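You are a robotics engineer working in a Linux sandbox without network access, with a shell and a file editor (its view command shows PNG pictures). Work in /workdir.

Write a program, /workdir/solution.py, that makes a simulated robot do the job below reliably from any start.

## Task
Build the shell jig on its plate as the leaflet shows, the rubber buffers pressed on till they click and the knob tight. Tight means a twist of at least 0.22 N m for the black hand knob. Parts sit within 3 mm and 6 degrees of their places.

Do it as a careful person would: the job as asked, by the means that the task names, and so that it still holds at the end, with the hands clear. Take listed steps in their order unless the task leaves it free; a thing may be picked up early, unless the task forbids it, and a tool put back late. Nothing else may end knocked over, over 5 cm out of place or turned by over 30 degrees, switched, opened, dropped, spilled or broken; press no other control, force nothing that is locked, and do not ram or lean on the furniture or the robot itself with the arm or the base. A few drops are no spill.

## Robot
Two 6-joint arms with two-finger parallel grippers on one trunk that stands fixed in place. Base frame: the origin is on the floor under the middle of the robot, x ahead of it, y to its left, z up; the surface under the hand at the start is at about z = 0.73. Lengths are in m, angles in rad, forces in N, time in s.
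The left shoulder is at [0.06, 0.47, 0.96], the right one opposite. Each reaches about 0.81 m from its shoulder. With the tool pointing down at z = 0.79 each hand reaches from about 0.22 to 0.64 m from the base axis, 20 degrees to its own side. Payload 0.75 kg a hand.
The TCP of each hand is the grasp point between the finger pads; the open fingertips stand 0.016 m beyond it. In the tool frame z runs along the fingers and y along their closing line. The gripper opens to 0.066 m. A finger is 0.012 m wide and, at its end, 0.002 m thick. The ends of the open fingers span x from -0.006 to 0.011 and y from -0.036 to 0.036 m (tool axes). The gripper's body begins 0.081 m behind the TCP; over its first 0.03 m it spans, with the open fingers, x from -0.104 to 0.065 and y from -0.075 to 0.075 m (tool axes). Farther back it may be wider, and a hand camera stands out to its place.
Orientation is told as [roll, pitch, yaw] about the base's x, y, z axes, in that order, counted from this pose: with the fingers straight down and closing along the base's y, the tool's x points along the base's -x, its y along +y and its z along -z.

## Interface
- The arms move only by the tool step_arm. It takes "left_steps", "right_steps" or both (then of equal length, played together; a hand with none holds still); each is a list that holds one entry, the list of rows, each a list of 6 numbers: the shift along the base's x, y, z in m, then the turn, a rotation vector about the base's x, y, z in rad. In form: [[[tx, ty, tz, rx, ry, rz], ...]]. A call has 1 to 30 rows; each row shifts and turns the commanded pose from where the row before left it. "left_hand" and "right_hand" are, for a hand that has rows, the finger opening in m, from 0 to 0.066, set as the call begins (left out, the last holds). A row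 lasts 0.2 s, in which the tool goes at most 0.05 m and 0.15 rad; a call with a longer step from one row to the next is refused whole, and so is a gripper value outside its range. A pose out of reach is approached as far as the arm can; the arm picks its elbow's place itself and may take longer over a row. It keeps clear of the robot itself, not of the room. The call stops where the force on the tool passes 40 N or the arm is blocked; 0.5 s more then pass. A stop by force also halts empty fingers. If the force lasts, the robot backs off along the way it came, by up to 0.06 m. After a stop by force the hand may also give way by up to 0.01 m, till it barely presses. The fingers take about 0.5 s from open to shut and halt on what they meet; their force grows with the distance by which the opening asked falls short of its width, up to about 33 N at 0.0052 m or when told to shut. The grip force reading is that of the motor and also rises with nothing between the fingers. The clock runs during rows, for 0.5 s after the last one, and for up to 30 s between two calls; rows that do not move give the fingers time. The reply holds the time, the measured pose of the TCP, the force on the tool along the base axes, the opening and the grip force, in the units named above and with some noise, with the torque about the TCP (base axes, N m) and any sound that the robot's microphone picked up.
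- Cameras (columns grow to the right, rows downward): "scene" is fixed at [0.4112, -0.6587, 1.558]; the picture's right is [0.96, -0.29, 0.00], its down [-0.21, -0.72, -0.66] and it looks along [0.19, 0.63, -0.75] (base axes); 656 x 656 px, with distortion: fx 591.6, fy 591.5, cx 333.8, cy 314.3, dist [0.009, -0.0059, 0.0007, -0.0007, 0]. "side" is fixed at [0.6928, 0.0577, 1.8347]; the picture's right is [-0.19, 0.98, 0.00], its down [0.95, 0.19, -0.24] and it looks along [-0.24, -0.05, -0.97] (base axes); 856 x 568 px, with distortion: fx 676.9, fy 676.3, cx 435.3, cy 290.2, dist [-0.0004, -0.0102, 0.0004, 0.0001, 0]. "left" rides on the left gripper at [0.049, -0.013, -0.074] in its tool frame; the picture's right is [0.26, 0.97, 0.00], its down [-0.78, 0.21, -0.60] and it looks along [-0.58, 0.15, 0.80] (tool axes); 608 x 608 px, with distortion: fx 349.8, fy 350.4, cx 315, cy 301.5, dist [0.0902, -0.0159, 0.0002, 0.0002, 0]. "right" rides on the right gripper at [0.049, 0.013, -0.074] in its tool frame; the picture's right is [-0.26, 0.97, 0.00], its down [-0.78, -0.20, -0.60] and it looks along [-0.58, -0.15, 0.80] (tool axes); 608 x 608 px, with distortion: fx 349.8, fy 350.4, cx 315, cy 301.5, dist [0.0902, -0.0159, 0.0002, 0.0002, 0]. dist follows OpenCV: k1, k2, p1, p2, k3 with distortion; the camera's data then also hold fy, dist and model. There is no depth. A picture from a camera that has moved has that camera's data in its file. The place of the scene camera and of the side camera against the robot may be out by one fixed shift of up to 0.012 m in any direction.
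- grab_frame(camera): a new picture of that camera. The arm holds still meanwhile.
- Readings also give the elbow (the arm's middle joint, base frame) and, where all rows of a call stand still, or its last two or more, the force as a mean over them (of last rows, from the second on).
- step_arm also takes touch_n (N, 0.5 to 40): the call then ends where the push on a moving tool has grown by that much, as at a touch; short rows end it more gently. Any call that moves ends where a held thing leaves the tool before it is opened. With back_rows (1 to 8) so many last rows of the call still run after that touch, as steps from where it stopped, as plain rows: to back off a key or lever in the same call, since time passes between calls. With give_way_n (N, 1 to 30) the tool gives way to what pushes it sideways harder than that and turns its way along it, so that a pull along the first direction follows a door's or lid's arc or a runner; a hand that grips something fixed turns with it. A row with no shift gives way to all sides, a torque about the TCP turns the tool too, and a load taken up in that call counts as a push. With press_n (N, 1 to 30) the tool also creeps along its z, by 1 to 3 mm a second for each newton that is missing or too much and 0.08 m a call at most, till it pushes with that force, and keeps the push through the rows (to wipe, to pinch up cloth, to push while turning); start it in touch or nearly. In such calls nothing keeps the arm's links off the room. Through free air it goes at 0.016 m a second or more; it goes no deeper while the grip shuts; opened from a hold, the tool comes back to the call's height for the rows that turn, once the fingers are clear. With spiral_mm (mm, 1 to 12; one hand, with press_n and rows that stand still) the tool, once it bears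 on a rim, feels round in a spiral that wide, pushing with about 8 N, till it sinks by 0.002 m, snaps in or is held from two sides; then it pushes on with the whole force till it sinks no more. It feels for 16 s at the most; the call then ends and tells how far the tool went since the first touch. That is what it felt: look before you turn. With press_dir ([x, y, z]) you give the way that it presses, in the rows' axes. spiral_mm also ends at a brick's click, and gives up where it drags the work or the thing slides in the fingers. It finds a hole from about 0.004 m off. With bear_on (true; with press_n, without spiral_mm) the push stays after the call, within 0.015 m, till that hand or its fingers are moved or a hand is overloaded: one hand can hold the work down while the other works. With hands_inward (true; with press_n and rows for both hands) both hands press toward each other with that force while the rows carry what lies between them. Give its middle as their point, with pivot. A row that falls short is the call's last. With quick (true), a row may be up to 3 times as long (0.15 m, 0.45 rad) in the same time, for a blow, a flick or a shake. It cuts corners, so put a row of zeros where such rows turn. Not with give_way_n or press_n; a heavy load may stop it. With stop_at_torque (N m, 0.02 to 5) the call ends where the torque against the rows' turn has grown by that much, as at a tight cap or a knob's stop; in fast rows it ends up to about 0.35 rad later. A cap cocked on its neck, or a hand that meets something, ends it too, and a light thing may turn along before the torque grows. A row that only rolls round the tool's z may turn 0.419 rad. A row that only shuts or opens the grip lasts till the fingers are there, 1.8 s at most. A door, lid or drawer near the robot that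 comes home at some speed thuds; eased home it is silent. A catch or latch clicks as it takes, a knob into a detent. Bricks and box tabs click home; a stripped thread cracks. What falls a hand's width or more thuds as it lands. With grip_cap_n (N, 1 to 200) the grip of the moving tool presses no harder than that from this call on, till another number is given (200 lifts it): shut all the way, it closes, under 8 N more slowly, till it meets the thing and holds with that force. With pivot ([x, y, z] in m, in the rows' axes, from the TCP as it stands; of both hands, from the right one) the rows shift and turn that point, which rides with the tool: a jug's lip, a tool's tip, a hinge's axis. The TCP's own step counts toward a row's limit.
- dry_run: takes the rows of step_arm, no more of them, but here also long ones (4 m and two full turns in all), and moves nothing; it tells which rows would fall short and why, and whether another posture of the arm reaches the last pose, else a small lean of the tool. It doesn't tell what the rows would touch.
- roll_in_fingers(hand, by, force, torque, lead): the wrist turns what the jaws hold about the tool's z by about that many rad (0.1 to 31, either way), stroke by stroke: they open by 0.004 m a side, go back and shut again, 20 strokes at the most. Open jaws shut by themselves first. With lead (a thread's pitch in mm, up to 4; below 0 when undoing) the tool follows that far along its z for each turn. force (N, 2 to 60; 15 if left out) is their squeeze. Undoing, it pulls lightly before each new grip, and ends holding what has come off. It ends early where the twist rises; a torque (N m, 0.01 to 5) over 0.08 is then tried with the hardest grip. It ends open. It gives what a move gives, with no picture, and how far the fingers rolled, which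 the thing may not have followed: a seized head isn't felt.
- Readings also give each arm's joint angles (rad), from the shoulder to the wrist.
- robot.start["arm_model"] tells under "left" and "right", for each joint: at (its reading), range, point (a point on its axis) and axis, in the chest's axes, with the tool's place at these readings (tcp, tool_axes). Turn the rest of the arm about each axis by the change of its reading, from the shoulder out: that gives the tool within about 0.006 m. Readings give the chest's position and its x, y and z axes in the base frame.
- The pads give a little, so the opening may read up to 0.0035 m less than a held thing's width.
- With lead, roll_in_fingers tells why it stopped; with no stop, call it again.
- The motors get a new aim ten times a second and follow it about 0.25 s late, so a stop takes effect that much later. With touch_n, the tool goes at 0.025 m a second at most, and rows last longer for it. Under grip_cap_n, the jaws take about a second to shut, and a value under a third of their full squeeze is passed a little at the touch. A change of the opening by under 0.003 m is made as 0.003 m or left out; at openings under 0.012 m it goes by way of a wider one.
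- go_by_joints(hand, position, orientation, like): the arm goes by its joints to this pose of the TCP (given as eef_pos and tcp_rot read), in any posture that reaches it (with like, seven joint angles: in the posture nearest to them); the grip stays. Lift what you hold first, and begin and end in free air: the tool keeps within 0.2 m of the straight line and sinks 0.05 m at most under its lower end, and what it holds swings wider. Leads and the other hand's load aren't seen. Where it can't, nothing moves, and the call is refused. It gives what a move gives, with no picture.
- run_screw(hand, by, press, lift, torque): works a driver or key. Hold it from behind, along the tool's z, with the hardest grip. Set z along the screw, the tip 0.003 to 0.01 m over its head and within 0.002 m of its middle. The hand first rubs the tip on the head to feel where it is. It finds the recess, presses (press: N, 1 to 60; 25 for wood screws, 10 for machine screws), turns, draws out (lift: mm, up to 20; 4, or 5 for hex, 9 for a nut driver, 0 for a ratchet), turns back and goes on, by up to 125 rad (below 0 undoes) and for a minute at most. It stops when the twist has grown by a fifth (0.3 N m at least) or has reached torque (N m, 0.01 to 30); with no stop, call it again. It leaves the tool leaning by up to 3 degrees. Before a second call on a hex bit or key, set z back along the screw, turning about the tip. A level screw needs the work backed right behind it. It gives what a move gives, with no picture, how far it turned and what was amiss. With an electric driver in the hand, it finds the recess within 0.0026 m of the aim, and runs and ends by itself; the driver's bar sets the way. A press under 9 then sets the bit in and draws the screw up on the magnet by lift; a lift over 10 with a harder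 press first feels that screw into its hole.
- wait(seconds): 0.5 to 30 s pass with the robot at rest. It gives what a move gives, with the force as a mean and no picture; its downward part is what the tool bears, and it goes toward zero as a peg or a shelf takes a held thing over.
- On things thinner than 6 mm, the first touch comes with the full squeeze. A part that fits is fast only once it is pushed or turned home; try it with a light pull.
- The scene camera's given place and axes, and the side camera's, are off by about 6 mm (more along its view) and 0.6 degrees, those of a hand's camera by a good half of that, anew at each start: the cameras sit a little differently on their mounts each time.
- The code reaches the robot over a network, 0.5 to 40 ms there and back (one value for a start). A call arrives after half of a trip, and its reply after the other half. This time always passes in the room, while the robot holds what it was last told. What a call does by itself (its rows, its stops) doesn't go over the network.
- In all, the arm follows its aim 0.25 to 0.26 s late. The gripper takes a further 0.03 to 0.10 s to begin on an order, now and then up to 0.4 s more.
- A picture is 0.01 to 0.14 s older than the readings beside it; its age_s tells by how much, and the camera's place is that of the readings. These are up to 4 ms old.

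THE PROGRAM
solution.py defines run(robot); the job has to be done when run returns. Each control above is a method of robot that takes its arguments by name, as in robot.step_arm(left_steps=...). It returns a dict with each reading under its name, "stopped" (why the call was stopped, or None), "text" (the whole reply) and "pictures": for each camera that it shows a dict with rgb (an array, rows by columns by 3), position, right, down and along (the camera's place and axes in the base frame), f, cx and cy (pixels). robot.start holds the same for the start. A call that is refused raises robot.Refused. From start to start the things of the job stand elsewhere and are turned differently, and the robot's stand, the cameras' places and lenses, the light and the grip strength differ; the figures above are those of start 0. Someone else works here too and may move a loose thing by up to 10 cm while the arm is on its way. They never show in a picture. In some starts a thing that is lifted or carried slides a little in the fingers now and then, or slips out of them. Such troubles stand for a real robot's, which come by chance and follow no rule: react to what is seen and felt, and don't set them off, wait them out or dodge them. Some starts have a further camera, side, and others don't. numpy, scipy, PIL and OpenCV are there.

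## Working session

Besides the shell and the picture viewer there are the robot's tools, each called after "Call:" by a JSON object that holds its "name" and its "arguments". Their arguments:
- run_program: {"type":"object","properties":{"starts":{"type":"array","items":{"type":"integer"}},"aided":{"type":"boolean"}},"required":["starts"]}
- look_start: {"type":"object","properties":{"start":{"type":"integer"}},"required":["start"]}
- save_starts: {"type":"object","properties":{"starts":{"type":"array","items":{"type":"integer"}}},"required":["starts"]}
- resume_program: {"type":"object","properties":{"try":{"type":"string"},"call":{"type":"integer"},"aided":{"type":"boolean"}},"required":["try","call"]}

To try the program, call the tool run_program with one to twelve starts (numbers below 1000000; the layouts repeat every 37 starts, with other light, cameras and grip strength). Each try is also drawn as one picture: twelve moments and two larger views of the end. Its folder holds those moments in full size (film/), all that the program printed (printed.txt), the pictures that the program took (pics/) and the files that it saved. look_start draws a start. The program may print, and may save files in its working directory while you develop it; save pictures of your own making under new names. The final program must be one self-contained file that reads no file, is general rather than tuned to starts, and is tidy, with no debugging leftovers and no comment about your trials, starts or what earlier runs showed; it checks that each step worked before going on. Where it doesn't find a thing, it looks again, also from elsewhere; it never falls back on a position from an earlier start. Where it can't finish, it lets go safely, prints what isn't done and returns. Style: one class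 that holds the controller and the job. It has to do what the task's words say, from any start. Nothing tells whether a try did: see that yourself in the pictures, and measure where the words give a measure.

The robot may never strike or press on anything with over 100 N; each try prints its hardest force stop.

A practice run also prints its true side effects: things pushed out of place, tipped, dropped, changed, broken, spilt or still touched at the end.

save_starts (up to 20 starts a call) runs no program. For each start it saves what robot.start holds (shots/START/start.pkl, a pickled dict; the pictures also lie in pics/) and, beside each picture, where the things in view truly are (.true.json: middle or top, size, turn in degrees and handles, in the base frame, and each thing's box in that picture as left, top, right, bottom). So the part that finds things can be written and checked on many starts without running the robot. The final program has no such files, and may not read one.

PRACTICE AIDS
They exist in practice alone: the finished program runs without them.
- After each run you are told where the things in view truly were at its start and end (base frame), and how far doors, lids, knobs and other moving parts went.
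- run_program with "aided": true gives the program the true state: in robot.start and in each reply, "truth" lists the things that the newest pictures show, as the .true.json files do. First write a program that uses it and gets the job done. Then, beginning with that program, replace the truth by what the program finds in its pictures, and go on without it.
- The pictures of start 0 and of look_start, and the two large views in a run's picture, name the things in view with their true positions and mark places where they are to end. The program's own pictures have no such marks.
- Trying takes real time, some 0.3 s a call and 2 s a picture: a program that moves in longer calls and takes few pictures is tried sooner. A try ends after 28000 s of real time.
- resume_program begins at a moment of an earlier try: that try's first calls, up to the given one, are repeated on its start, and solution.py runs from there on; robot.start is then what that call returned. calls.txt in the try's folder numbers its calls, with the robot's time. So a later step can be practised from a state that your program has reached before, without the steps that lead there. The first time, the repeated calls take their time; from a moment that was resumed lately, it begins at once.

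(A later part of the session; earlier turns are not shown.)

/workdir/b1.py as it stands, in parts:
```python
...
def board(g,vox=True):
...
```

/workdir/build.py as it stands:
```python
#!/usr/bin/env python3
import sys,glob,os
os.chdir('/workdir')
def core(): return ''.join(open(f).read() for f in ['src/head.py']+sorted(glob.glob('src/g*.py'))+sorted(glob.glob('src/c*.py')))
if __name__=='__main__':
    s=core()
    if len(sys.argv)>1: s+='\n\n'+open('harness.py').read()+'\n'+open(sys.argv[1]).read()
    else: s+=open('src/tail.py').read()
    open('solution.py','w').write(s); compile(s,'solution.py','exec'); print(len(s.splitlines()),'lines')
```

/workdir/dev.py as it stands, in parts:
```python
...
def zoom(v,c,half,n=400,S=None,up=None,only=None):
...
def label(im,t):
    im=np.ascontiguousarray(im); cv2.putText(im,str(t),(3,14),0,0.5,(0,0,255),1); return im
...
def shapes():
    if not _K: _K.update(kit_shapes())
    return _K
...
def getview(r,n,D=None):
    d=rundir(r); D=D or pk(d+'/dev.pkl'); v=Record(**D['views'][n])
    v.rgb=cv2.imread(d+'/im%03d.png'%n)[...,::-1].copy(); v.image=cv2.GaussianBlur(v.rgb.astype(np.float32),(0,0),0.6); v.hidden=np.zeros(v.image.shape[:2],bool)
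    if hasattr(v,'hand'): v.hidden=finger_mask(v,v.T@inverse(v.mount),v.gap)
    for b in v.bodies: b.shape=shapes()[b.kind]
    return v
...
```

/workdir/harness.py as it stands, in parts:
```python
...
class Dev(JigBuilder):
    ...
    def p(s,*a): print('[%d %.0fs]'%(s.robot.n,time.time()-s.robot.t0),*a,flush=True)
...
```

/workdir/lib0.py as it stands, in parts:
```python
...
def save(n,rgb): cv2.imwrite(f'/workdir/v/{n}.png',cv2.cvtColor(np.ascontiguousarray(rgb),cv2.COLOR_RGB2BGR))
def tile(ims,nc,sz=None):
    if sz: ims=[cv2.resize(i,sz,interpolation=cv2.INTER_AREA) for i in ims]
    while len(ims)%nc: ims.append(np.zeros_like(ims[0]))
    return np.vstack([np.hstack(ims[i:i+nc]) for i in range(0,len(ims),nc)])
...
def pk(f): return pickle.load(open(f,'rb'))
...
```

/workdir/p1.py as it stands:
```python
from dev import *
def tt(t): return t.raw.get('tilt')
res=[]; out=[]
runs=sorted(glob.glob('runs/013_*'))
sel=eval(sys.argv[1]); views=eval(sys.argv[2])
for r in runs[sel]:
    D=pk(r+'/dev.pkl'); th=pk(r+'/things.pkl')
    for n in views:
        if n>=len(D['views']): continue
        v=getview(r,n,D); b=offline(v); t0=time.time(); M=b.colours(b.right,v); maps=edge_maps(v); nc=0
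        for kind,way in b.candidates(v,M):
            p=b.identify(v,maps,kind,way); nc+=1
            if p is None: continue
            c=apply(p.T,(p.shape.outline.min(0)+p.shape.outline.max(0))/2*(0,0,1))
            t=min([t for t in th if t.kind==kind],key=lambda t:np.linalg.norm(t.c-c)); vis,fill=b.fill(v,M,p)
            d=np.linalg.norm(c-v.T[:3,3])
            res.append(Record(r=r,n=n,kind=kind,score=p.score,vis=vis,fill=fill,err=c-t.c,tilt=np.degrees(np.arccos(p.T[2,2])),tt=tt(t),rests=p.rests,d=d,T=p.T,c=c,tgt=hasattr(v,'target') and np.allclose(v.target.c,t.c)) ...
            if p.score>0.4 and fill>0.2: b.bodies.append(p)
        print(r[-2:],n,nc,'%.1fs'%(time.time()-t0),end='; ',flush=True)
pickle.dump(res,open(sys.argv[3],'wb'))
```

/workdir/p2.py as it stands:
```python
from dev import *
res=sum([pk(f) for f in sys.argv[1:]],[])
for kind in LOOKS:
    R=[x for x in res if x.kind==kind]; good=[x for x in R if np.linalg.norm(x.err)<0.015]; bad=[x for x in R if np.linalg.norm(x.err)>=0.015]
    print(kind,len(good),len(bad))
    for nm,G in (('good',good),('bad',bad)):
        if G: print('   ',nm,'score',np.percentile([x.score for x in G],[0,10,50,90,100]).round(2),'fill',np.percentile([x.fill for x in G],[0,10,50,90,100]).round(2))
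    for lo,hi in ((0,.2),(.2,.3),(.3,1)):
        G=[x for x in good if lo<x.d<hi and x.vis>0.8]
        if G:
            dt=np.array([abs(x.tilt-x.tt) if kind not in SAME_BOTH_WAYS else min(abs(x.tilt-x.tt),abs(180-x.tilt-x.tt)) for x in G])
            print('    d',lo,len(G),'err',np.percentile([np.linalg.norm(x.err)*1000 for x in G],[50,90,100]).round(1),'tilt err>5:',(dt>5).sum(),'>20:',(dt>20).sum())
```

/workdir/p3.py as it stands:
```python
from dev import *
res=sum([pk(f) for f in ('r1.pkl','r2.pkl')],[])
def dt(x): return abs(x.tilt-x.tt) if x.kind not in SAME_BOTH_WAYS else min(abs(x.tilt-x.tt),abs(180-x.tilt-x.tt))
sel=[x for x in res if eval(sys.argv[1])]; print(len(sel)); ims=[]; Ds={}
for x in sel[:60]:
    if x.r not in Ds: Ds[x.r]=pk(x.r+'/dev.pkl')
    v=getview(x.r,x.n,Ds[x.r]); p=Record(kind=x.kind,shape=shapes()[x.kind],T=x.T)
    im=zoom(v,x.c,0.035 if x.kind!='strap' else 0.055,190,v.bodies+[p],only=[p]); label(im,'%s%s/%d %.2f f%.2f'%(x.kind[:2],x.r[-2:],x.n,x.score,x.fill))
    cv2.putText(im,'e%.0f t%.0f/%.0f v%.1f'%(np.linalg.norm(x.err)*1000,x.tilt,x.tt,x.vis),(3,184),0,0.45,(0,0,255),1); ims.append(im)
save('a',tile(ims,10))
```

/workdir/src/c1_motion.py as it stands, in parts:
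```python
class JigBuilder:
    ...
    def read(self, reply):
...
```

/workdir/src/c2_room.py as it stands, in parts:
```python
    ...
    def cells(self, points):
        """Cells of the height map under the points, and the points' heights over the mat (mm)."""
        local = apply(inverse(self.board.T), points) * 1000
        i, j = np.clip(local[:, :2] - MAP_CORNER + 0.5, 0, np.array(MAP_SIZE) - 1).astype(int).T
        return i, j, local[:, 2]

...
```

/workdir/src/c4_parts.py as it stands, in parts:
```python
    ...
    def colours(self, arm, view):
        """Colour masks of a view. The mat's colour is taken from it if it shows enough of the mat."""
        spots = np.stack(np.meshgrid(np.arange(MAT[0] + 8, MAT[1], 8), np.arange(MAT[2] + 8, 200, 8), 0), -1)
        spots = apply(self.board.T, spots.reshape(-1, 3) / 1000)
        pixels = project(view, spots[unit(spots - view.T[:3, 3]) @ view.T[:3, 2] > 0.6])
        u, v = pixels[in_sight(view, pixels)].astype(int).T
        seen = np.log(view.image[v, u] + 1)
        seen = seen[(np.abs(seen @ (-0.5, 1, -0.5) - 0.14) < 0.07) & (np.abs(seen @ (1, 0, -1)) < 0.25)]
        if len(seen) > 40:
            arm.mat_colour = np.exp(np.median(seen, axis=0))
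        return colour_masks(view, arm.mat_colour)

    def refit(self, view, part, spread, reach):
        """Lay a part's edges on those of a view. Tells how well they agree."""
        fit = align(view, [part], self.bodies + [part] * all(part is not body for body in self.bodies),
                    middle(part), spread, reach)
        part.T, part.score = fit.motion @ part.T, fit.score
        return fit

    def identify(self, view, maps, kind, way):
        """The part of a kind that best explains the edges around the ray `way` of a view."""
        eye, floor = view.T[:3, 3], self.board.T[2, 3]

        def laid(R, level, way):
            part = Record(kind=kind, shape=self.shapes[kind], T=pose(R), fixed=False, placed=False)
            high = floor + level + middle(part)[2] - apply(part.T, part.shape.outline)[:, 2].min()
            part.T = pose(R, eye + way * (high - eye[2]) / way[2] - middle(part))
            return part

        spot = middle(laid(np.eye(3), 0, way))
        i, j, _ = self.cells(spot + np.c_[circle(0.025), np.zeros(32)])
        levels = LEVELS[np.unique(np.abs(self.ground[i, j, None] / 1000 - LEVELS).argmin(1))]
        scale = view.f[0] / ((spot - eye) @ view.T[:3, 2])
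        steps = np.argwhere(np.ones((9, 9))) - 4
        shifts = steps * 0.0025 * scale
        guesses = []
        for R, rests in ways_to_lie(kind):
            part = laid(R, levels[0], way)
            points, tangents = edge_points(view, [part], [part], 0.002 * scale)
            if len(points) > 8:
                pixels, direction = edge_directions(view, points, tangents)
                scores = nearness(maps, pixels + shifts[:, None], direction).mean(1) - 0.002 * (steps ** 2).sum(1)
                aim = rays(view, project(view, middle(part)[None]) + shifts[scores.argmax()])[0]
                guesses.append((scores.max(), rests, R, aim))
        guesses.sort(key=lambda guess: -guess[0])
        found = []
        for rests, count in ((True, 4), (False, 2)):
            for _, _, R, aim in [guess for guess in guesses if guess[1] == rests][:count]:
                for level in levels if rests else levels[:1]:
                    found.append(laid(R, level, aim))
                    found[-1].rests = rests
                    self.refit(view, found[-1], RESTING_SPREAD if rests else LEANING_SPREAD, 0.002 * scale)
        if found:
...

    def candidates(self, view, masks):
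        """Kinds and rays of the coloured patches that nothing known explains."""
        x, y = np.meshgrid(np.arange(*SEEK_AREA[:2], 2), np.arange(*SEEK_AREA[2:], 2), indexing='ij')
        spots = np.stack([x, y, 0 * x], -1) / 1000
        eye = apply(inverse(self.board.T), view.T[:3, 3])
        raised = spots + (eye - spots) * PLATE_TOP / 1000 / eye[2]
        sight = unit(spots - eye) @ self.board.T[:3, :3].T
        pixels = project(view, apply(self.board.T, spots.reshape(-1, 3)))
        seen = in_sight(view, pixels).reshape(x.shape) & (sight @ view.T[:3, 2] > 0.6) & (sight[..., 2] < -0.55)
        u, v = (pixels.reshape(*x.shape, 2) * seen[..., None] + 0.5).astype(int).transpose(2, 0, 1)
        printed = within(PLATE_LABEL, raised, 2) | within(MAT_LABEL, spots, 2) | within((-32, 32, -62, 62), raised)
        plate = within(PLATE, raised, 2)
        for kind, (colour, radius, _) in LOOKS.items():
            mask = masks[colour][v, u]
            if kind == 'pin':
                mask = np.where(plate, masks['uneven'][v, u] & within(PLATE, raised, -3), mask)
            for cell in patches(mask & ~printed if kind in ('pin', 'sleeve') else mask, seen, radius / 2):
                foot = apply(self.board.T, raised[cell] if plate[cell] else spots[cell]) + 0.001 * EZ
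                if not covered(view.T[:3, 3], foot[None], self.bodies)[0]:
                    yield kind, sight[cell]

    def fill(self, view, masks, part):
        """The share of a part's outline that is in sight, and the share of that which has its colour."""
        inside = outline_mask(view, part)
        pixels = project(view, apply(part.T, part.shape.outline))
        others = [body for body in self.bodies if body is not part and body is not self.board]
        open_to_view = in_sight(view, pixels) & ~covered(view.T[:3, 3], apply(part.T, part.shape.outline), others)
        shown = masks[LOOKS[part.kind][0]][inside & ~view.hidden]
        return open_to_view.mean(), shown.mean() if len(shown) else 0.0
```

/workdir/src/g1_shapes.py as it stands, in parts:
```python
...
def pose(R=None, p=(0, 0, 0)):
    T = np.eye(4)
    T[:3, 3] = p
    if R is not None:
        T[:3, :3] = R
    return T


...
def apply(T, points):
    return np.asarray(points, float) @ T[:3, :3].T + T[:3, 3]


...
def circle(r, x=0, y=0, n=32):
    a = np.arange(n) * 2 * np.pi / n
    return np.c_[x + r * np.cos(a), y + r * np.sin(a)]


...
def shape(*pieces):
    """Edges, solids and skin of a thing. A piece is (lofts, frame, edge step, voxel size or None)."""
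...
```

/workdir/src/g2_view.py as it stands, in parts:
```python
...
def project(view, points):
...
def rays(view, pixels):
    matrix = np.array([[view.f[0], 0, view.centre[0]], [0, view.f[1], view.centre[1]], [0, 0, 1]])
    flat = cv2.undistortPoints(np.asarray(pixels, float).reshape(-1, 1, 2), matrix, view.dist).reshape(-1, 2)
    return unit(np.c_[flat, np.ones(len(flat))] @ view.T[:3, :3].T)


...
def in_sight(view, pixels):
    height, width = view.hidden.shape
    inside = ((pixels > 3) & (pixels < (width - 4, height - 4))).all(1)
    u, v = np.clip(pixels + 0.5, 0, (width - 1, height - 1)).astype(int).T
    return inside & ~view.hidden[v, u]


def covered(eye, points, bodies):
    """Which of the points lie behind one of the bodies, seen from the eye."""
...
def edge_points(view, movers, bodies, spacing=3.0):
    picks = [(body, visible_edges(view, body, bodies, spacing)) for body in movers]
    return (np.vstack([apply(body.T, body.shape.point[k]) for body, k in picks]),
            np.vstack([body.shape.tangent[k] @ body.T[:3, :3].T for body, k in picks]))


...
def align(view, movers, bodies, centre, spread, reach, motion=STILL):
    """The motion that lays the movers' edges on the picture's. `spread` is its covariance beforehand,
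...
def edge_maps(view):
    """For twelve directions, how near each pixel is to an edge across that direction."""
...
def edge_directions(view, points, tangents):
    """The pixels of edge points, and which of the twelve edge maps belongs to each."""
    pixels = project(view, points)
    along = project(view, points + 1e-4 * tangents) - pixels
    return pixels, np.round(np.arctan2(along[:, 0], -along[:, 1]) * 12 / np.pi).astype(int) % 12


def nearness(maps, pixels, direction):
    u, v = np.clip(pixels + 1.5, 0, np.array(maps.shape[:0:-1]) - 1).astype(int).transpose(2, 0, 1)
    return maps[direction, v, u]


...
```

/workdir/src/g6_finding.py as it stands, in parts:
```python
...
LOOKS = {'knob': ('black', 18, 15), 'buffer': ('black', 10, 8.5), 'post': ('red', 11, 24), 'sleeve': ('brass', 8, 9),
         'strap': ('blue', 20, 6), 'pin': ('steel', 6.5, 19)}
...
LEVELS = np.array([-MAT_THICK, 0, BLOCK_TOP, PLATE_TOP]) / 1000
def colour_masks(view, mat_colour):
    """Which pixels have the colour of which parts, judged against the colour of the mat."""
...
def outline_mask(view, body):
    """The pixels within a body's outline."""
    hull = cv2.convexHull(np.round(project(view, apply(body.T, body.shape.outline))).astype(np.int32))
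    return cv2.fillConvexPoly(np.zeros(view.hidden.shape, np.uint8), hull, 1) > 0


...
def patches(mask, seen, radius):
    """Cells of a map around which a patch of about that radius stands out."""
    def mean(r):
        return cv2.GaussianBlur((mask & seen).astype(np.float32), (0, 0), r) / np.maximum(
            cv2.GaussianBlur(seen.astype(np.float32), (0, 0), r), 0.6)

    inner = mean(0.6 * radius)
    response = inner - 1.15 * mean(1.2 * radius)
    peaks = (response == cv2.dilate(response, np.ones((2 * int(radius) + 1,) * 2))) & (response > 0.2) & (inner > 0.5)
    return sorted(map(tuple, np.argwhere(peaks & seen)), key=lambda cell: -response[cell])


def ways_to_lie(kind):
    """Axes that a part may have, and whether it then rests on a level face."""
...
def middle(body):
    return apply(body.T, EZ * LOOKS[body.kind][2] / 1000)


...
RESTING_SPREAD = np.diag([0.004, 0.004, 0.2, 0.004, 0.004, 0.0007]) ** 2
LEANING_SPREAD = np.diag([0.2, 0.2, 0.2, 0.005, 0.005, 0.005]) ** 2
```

View /workdir/v/a.png

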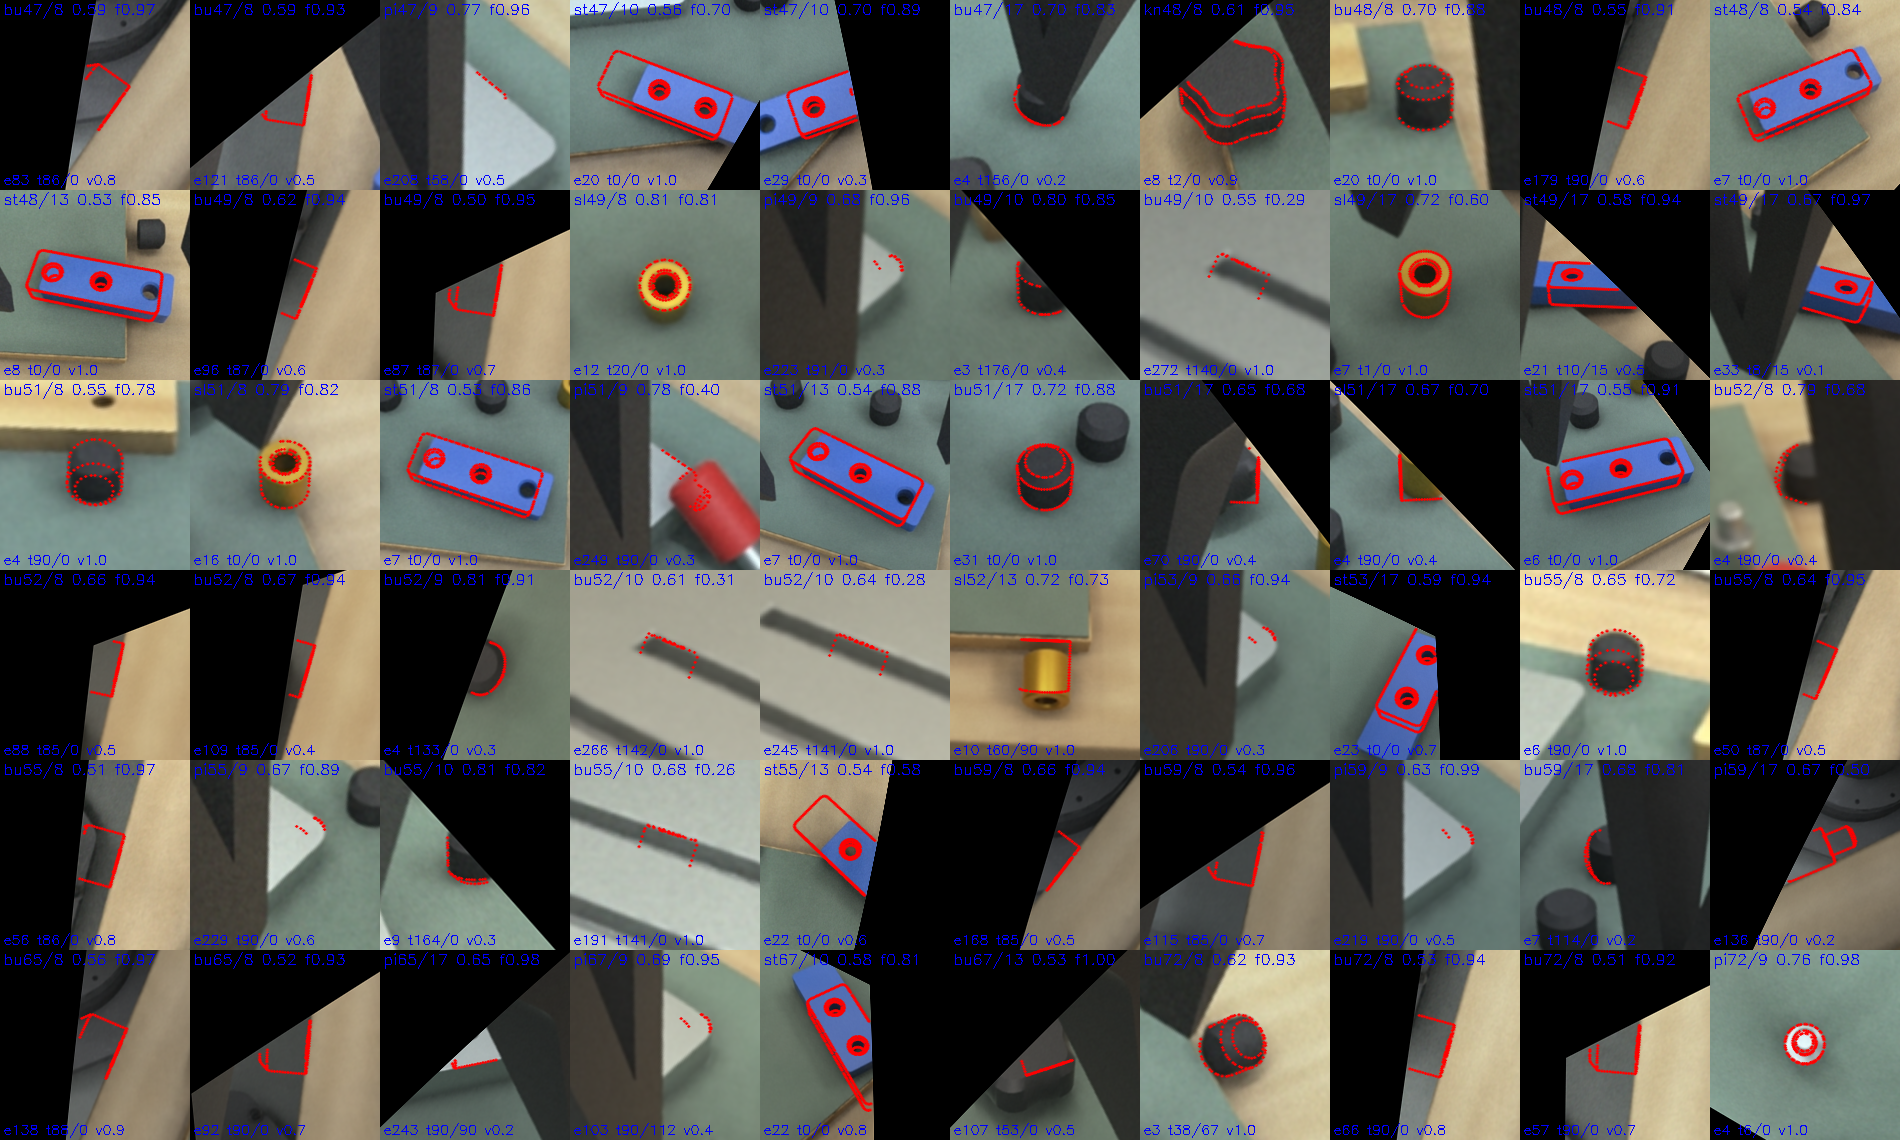

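```bash
cd /workdir && python3 - <<'E'
s=open('src/c4_parts.py').read()
a=s.index('    def refit'); b=s.index('    def candidates')
s=s[:a]+'''    def refit(self, view, part, spread, reach):
        """Lay a part's edges on those of a view, and judge how well its edges and its colour agree with it."""
        others = [body for body in self.bodies if body is not part]
        fit = align(view, [part], others + [part], middle(part), spread, reach)
        part.T = fit.motion @ part.T
        points = apply(part.T, part.shape.outline)
        part.shown = (in_sight(view, project(view, points)) & ~covered(view.T[:3, 3], points, [
            body for body in others if body is not self.board])).mean()
        inside = outline_mask(view, part)
        around = cv2.dilate(inside.view(np.uint8), np.ones((9, 9), np.uint8)) > inside
        colour = view.masks[LOOKS[part.kind][0]]
        part.fill, spill = ((colour & area & ~view.hidden).sum() / ((area & ~view.hidden).sum() + 1)
                            for area in (inside, around))
        part.score, part.contrast = fit.score, part.fill - spill
        part.merit = fit.score + 0.1 * np.log(fit.count + 1) + 0.4 * part.contrast + 0.04 * part.rests
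        return fit

    def identify(self, view, kind, way):
        """The part of a kind that best explains what a view shows around the ray `way`."""
        eye = view.T[:3, 3]

        def laid(R, level, ray, rests=True):
            part = Record(kind=kind, shape=self.shapes[kind], T=pose(R), fixed=False, placed=False, rests=rests)
            high = self.board.T[2, 3] + level + middle(part)[2] - apply(part.T, part.shape.outline)[:, 2].min()
            part.T = pose(R, eye + ray * (high - eye[2]) / ray[2] - middle(part))
            return part

        spot = middle(laid(np.eye(3), 0, way))
        i, j, _ = self.cells(spot + np.c_[circle(0.025), np.zeros(32)])
        levels = LEVELS[np.unique(np.abs(self.ground[i, j, None] / 1000 - LEVELS).argmin(1))]
        scale = view.f[0] / ((spot - eye) @ view.T[:3, 2])
        most = 8 if kind == 'strap' else 4
        steps = np.argwhere(np.ones((2 * most + 1,) * 2)) - most
        shifts = steps[:, None] * 0.0025 * scale
        colour = np.pad(view.masks[LOOKS[kind][0]], 1)[None]
        guesses = []
        for R, rests in ways_to_lie(kind):
            part = laid(R, levels[0], way)
            points, tangents = edge_points(view, [part], [part], 0.002 * scale)
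            if len(points) > 8:
                pixels, direction = edge_directions(view, points, tangents)
                centre = project(view, middle(part)[None])
                scores = (nearness(view.maps, pixels + shifts, direction).mean(1) + 0.1 * np.log(len(points))
                          + 0.3 * nearness(colour, 0.8 * pixels + 0.2 * centre + shifts, 0).mean(1)
                          - 0.03 * (steps ** 2).sum(1) / most ** 2)
                guesses.append((scores.max(), rests, R, rays(view, centre + shifts[scores.argmax()])[0]))
        guesses.sort(key=lambda guess: -guess[0] - 0.2 * (abs(guess[2][2, 2]) > 0.99))
        found = []
        for rests, count in ((True, 5), (False, 2)):
            for _, _, R, ray in [guess for guess in guesses if guess[1] == rests][:count]:
                for level in levels if rests else levels[:1]:
                    found.append(laid(R, level, ray, rests))
                    self.refit(view, found[-1], RESTING_SPREAD if rests else LEANING_SPREAD, 0.002 * scale)
        for part in sorted(found, key=lambda part: -part.merit)[:2]:
            found.append(Record(**{**vars(part), 'rests': False}))
            self.refit(view, found[-1], LEANING_SPREAD, 0.0015 * scale)
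        return max(found, key=lambda part: part.merit, default=None)

'''+s[b:]
s=s[:s.index('    def fill')]
s=s.replace("def candidates(self, view, masks)","def candidates(self, view)").replace("= masks[colour]","= view.masks[colour]").replace(", masks['uneven']",", view.masks['uneven']")
s=s.replace('''        """Colour masks of a view. The''','''        """Give a view its colour masks and edge maps. The''').replace("        return colour_masks(view, arm.mat_colour)","        view.masks, view.maps = colour_masks(view, arm.mat_colour), edge_maps(view)")
open('src/c4_parts.py','w').write(s)
s=open('src/g6_finding.py').read()
s=s.replace("cv2.GaussianBlur(seen.astype(np.float32), (0, 0), r), 0.6)","cv2.GaussianBlur(seen.astype(np.float32), (0, 0), r), 0.1)")
s=s.replace("    return sorted(map(tuple, np.argwhere(peaks & seen))","    peaks &= cv2.GaussianBlur(seen.astype(np.float32), (0, 0), 0.6 * radius) > 0.8\n    return sorted(map(tuple, np.argwhere(peaks))")
open('src/g6_finding.py','w').write(s)
s=open('p1.py').read()
s=s.replace("M=b.colours(b.right,v); maps=edge_maps(v)","b.colours(b.right,v)").replace("candidates(v,M)","candidates(v)").replace("identify(v,maps,","identify(v,").replace("vis,fill=b.fill(v,M,p)","vis,fill=p.shown,p.contrast").replace("if p.score>0.4 and fill>0.2","if p.score>0.45 and fill>0.15 and vis>0.7")
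s=s.replace("        print(r[-2:],n,nc,'%.1fs'%(time.time()-t0),end='; ',flush=True)","        TT.append((nc,time.time()-t0))").replace("res=[];","TT=[]; res=[];")+"print(np.mean(TT,0))\n"
open('p1.py','w').write(s)
s=open('p2.py').read()
s=s.replace("if x.kind==kind]","if x.kind==kind and x.vis>0.7]")
open('p2.py','w').write(s)
E
export OMP_NUM_THREADS=1 OPENBLAS_NUM_THREADS=1; (python3 p1.py 'slice(0,6)' '(8,9,10,11,12,13,15,17,19)' r1.pkl > l1.txt 2>&1 & python3 p1.py 'slice(6,12)' '(8,9,10,11,12,13,15,17,19)' r2.pkl > l2.txt 2>&1; wait); cat l1.txt l2.txt; python3 p2.py r1.pkl r2.pkl;  python3 p3.py "(x.score>0.42 and x.vis>0.7 and x.fill>0.12 and (np.linalg.norm(x.err)>0.005 or dt(x)>5))"
```

```text
[6.05555556 3.39477719]
[6.44444444 3.53890051]
knob 37 45
    good score [0.46 0.54 0.62 0.68 0.74] fill [0.71 0.78 0.86 0.91 0.92]
    bad score [0.16 0.21 0.27 0.36 0.46] fill [0.19 0.26 0.32 0.41 0.61]
    d 0 16 err [0.8 1.9 2.2] tilt err>5: 0 >20: 0
    d 0.2 17 err [1.7 2.6 2.8] tilt err>5: 0 >20: 0
    d 0.3 2 err [1.1 1.3 1.4] tilt err>5: 0 >20: 0
buffer 198 48
    good score [0.46 0.66 0.73 0.78 0.82] fill [0.65 0.79 0.87 0.92 0.96]
    bad score [0.23 0.35 0.41 0.68 0.77] fill [0.16 0.2  0.24 0.42 0.89]
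    d 0 78 err [0.8 2.6 3. ] tilt err>5: 1 >20: 1
    d 0.2 97 err [ 1.1  2.7 14.8] tilt err>5: 2 >20: 2
    d 0.3 18 err [ 1.9  2.  14.9] tilt err>5: 0 >20: 0
post 38 0
    good score [0.6  0.65 0.71 0.76 0.8 ] fill [0.69 0.7  0.85 0.93 0.97]
    d 0 18 err [0.9 2.5 2.7] tilt err>5: 0 >20: 0
    d 0.2 16 err [1.9 2.7 2.9] tilt err>5: 0 >20: 0
    d 0.3 4 err [2.  2.3 2.4] tilt err>5: 0 >20: 0
sleeve 24 6
    good score [0.62 0.69 0.75 0.77 0.81] fill [0.6  0.61 0.67 0.82 0.85]
    bad score [0.49 0.51 0.57 0.73 0.79] fill [0.08 0.09 0.11 0.81 0.82]
    d 0 8 err [2.8 7.5 9.3] tilt err>5: 1 >20: 0
    d 0.2 11 err [ 1.2 10.2 12.3] tilt err>5: 2 >20: 2
    d 0.3 4 err [1.  1.5 1.5] tilt err>5: 0 >20: 0
strap 27 0
    good score [0.71 0.72 0.76 0.8  0.81] fill [0.88 0.91 0.94 0.96 0.97]
    d 0 11 err [1.5 3.2 3.6] tilt err>5: 0 >20: 0
    d 0.2 15 err [2.5 3.  3.2] tilt err>5: 0 >20: 0
pin 37 166
    good score [0.36 0.45 0.59 0.69 0.76] fill [0.27 0.32 0.56 0.82 0.98]
    bad score [0.08 0.12 0.32 0.58 0.63] fill [-0.39 -0.21  0.3   0.54  0.85]
    d 0 18 err [ 0.8  3.9 14.9] tilt err>5: 1 >20: 1
    d 0.2 15 err [ 2.1  8.6 10.1] tilt err>5: 5 >20: 3
    d 0.3 4 err [1.7 2.4 2.4] tilt err>5: 1 >20: 0
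69
```

View /workdir/v/a.png

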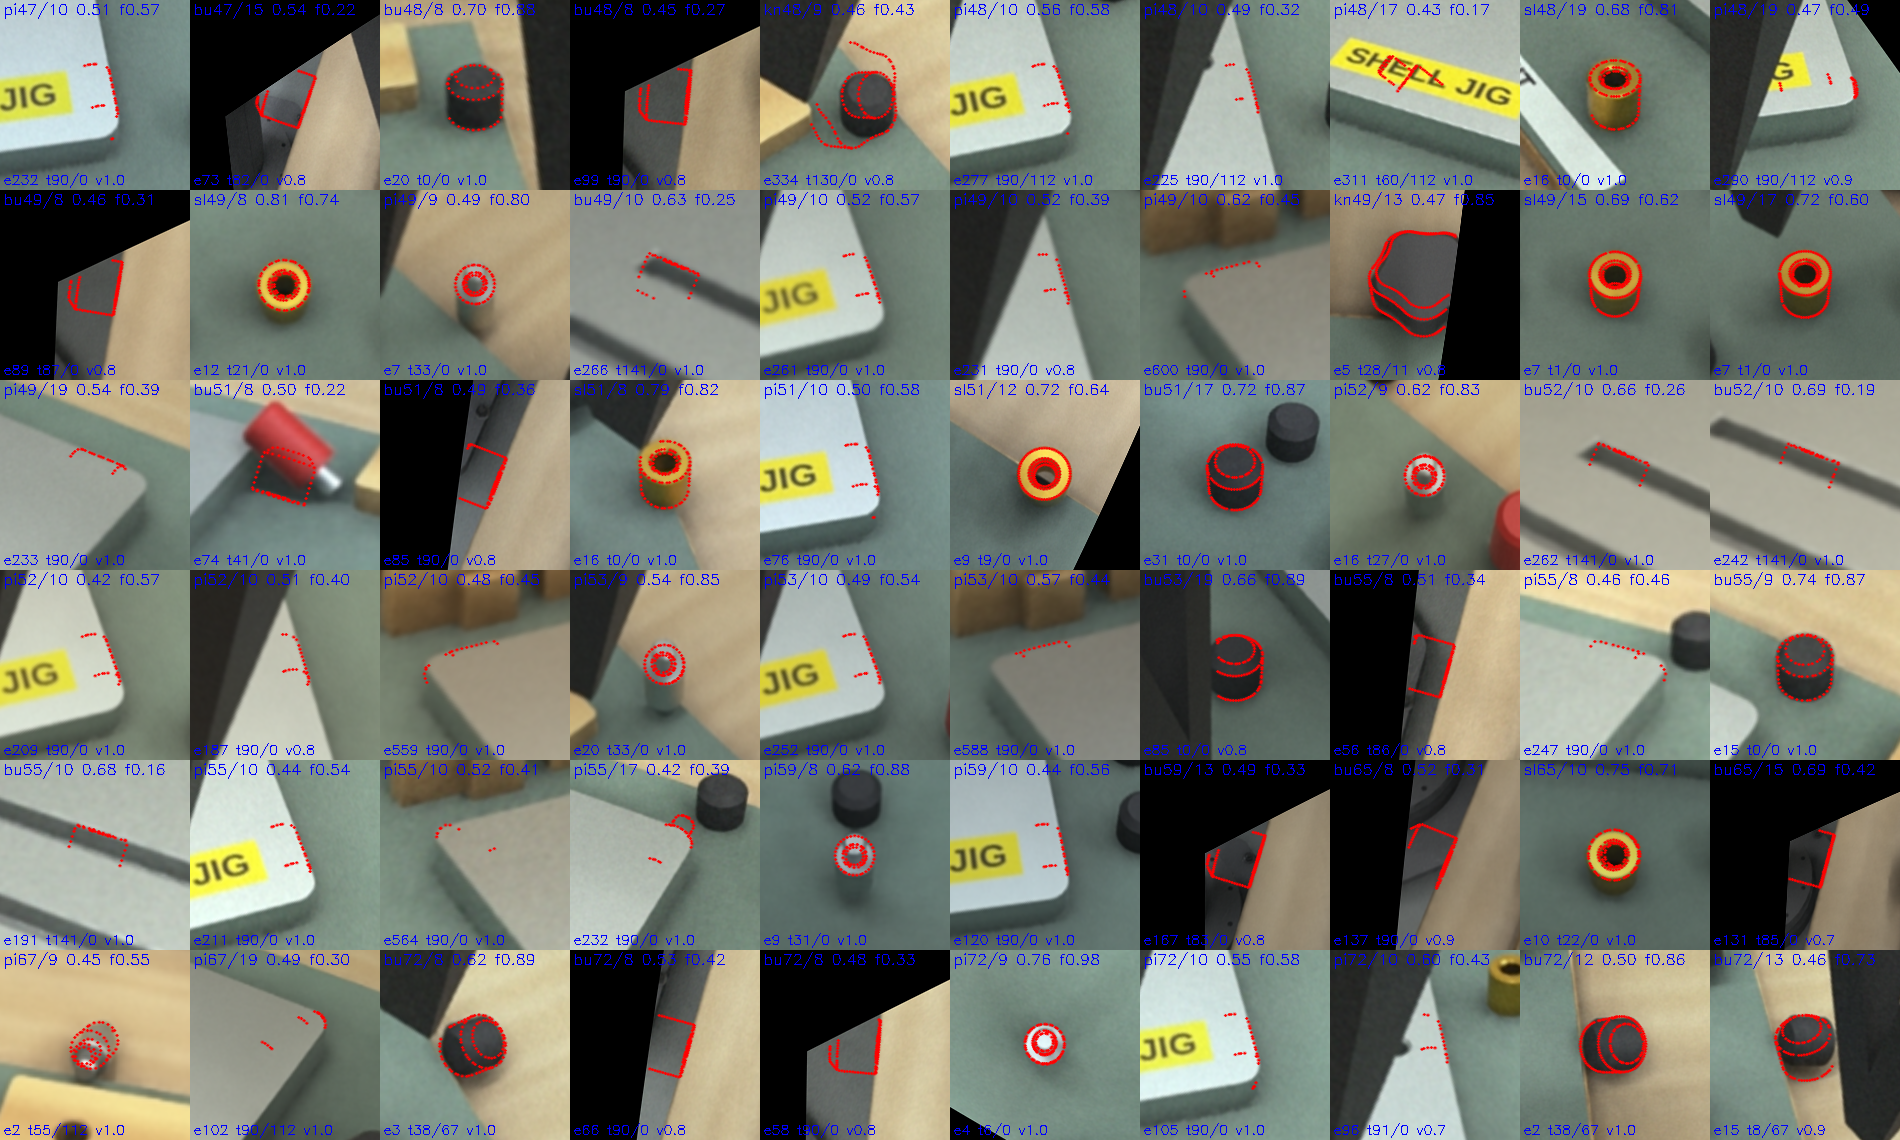

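```bash
cd /workdir && python3 - <<'E'
s=open('src/c4_parts.py').read()
s=s.replace('''        points = apply(part.T, part.shape.outline)
        part.shown = (in_sight(view, project(view, points)) & ~covered(view.T[:3, 3], points, [
            body for body in others if body is not self.board])).mean()
''','''        points = apply(part.T, part.shape.outline)
        part.shown = (in_sight(view, project(view, points)) & ~covered(view.T[:3, 3], points, others)).mean()
''')
s=s.replace("((True, 5), (False, 2))","((True, 5), (False, 4))")
s=s.replace("        return max(found, key=lambda part: part.merit, default=None)","        self.found=found\n        return max(found, key=lambda part: part.merit, default=None)")
s=s.replace("        part.score, part.contrast","        part.count=fit.count\n        part.score, part.contrast")
open('src/c4_parts.py','w').write(s)
s=open('p1.py').read()
s=s.replace("res.append(Record(r=r,","res.append(Record(all=[Record(T=q.T,score=q.score,count=q.count,contrast=q.contrast,rests=q.rests,shown=q.shown) for q in b.found],tc=t.c,eye=v.T[:3,3],r=r,")
s=s.replace("p.score>0.45 and fill>0.15 and vis>0.7","p.score>0.45 and fill>(0.15 if kind=='pin' else 0.5) and vis>0.65")
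open('p1.py','w').write(s)
E
export OMP_NUM_THREADS=1 OPENBLAS_NUM_THREADS=1; (python3 p1.py 'slice(0,6)' 'range(8,22)' r1.pkl > l1.txt 2>&1 & python3 p1.py 'slice(6,12)' 'range(8,22)' r2.pkl > l2.txt 2>&1; wait); cat l1.txt l2.txt
cat > p4.py <<'E'
from dev import *
res=sum([pk(f) for f in ('r1.pkl','r2.pkl')],[])
S=shapes()
data=[]
for x in res:
    if x.kind=='knob' and x.fill<0.6: continue
    H=[]
    for q in x.all:
        c=apply(q.T,(S[x.kind].outline.min(0)+S[x.kind].outline.max(0))/2*(0,0,1)); t=np.degrees(np.arccos(q.T[2,2]))
        dt=abs(t-x.tt) if x.kind not in SAME_BOTH_WAYS else min(abs(t-x.tt),abs(180-t-x.tt))
        H.append((q.score,q.count,q.contrast,q.rests,q.shown,np.linalg.norm(c-x.tc)*1000,dt))
    H=np.array(H,float); ok=(H[:,5]<4.5)&(H[:,6]<6)
    if (ok&(H[:,4]>0.75)).any(): data.append((x,H,ok))
    elif H[:,5].min()<4 and x.vis>0.8: print('none right',x.kind,x.r[-2:],x.n,x.tt,'d%.2f'%x.d,H[H[:,0].argmax()].round(2))
print(len(data))
for a in (0.1,0.2,0.3,0.45):
  for c in (0.1,0.4):
    for rb in (0.04,0.08,0.15):
        bad=[(x.kind[:2],x.r[-2:],x.n) for x,H,ok in data if not ok[np.argmax(H[:,0]+a*np.log(H[:,1]+1)+c*H[:,2]+rb*H[:,3])]]
        print(a,c,rb,len(bad),' '.join('%s%s/%d'%b for b in bad[:14]))
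E
python3 p4.py
```

```text
[5.53012048 3.71660852]
[6.16666667 3.90528861]
none right strap 49 14 15 d0.22 [  0.49 205.     0.78   0.     1.    15.18   7.51]
none right pin 67 9 112 d0.31 [ 0.45 55.    0.4   0.    1.    6.06 15.01]
none right pin 67 13 112 d0.24 [ 0.44 74.    0.15  0.    0.74 19.41 40.22]
none right buffer 72 8 67 d0.28 [ 0.62 67.    0.89  0.    0.99  2.92 28.82]
none right buffer 72 12 67 d0.16 [ 0.56 74.    0.9   0.    1.   13.75  2.71]
515
0.1 0.1 0.04 9 bu48/8 sl49/8 sl49/14 sl49/15 sl49/17 sl51/8 sl51/12 bu72/13 po73/9
0.1 0.1 0.08 5 bu48/8 sl49/8 sl51/8 sl51/12 bu72/13
0.1 0.1 0.15 6 bu48/8 kn49/12 sl51/8 po51/9 sl51/12 bu72/13
0.1 0.4 0.04 21 pi47/9 bu48/8 sl48/19 sl48/20 sl49/8 pi49/9 pi49/11 sl49/14 sl49/15 sl49/17 sl51/8 sl51/12 pi52/9 pi53/9
0.1 0.4 0.08 10 bu48/8 sl48/19 sl49/8 sl49/14 sl51/8 pi52/9 bu55/9 pi59/8 bu65/8 bu72/13
0.1 0.4 0.15 8 bu48/8 sl48/19 po51/8 sl51/8 po51/9 bu55/9 bu65/8 bu72/13
0.2 0.1 0.04 9 bu48/8 sl49/8 sl49/14 sl49/17 sl51/8 sl51/12 bu52/8 bu72/13 po73/9
0.2 0.1 0.08 4 bu48/8 sl51/8 bu52/8 bu72/13
0.2 0.1 0.15 6 bu48/8 kn49/12 sl51/8 po51/9 bu52/8 bu72/13
0.2 0.4 0.04 19 pi47/9 bu48/8 sl48/19 sl49/8 pi49/11 sl49/14 sl49/15 sl49/17 sl51/8 sl51/12 bu52/8 pi52/9 pi53/9 pi53/12
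0.2 0.4 0.08 11 bu48/8 sl48/19 sl49/8 sl49/14 sl51/8 po51/9 bu52/8 pi52/9 pi59/8 bu65/8 bu72/13
0.2 0.4 0.15 9 bu48/8 sl48/19 kn49/12 po51/8 sl51/8 po51/9 bu52/8 bu65/8 bu72/13
0.3 0.1 0.04 8 sl49/8 sl49/14 sl49/17 sl51/8 sl51/12 bu52/8 bu72/13 po73/9
0.3 0.1 0.08 5 bu48/8 sl51/8 bu52/8 bu72/13 po73/9
0.3 0.1 0.15 7 bu48/8 kn49/12 sl51/8 po51/9 bu52/8 bu72/13 po73/9
0.3 0.4 0.04 12 bu48/8 sl49/8 sl49/14 sl49/15 sl49/17 sl51/8 sl51/12 bu52/8 pi52/9 pi59/8 sl65/20 po73/9
0.3 0.4 0.08 9 bu48/8 sl49/8 sl49/14 sl51/8 po51/9 bu52/8 bu65/8 bu72/13 po73/9
0.3 0.4 0.15 9 bu48/8 kn49/12 po51/8 sl51/8 po51/9 bu52/8 bu65/8 bu72/13 po73/9
0.45 0.1 0.04 11 bu47/11 bu48/8 sl49/14 sl49/17 sl51/8 sl51/12 bu52/8 sl52/8 bu72/8 bu72/13 po73/9
0.45 0.1 0.08 7 bu48/8 sl51/8 po51/9 bu52/8 bu72/8 bu72/13 po73/9
0.45 0.1 0.15 9 bu48/8 pi48/15 kn49/12 sl51/8 po51/9 bu52/8 bu72/8 bu72/13 po73/9
0.45 0.4 0.04 10 bu47/11 bu48/8 sl49/8 sl49/14 sl49/17 sl51/8 bu52/8 sl65/20 bu72/8 po73/9
0.45 0.4 0.08 8 bu48/8 sl51/8 po51/9 bu52/8 bu65/8 bu72/8 bu72/13 po73/9
0.45 0.4 0.15 10 bu48/8 kn49/12 po51/8 sl51/8 po51/9 bu52/8 bu65/8 bu72/8 bu72/13 po73/9
```

```bash
cd /workdir && sed -i 's/part.merit = .*/part.merit = fit.score + 0.2 * np.log(fit.count + 1) + 0.1 * part.contrast + 0.08 * part.rests/' src/c4_parts.py && cat > t.py <<'E'
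from dev import *
res=sum([pk(f) for f in ('r1.pkl','r2.pkl')],[])
ims=[]; 
for x in res:
    if np.linalg.norm(x.err)<0.02 and ((x.r[-2:]=='72' and x.kind=='buffer' and x.tt>30) or (x.r[-2:] in('67','48') and x.kind=='pin')):
        v=getview(x.r,x.n); q=max(x.all,key=lambda q:q.score+0.2*np.log(q.count+1)+0.1*q.contrast+0.08*q.rests); p=Record(kind=x.kind,shape=shapes()[x.kind],T=q.T)
        a=np.clip(zoom(v,x.tc,0.03,300).astype(float)*1.3,0,255).astype(np.uint8)
        ims+=[label(a,'%s/%d tt%d'%(x.r[-2:],x.n,x.tt)),label(zoom(v,x.tc,0.03,300,v.bodies+[p],only=[p]),'%.2f t%d'%(q.score,np.degrees(np.arccos(q.T[2,2]))))]
save('a',tile(ims,6))
E
python3 t.py
```

```text
(no output)
```

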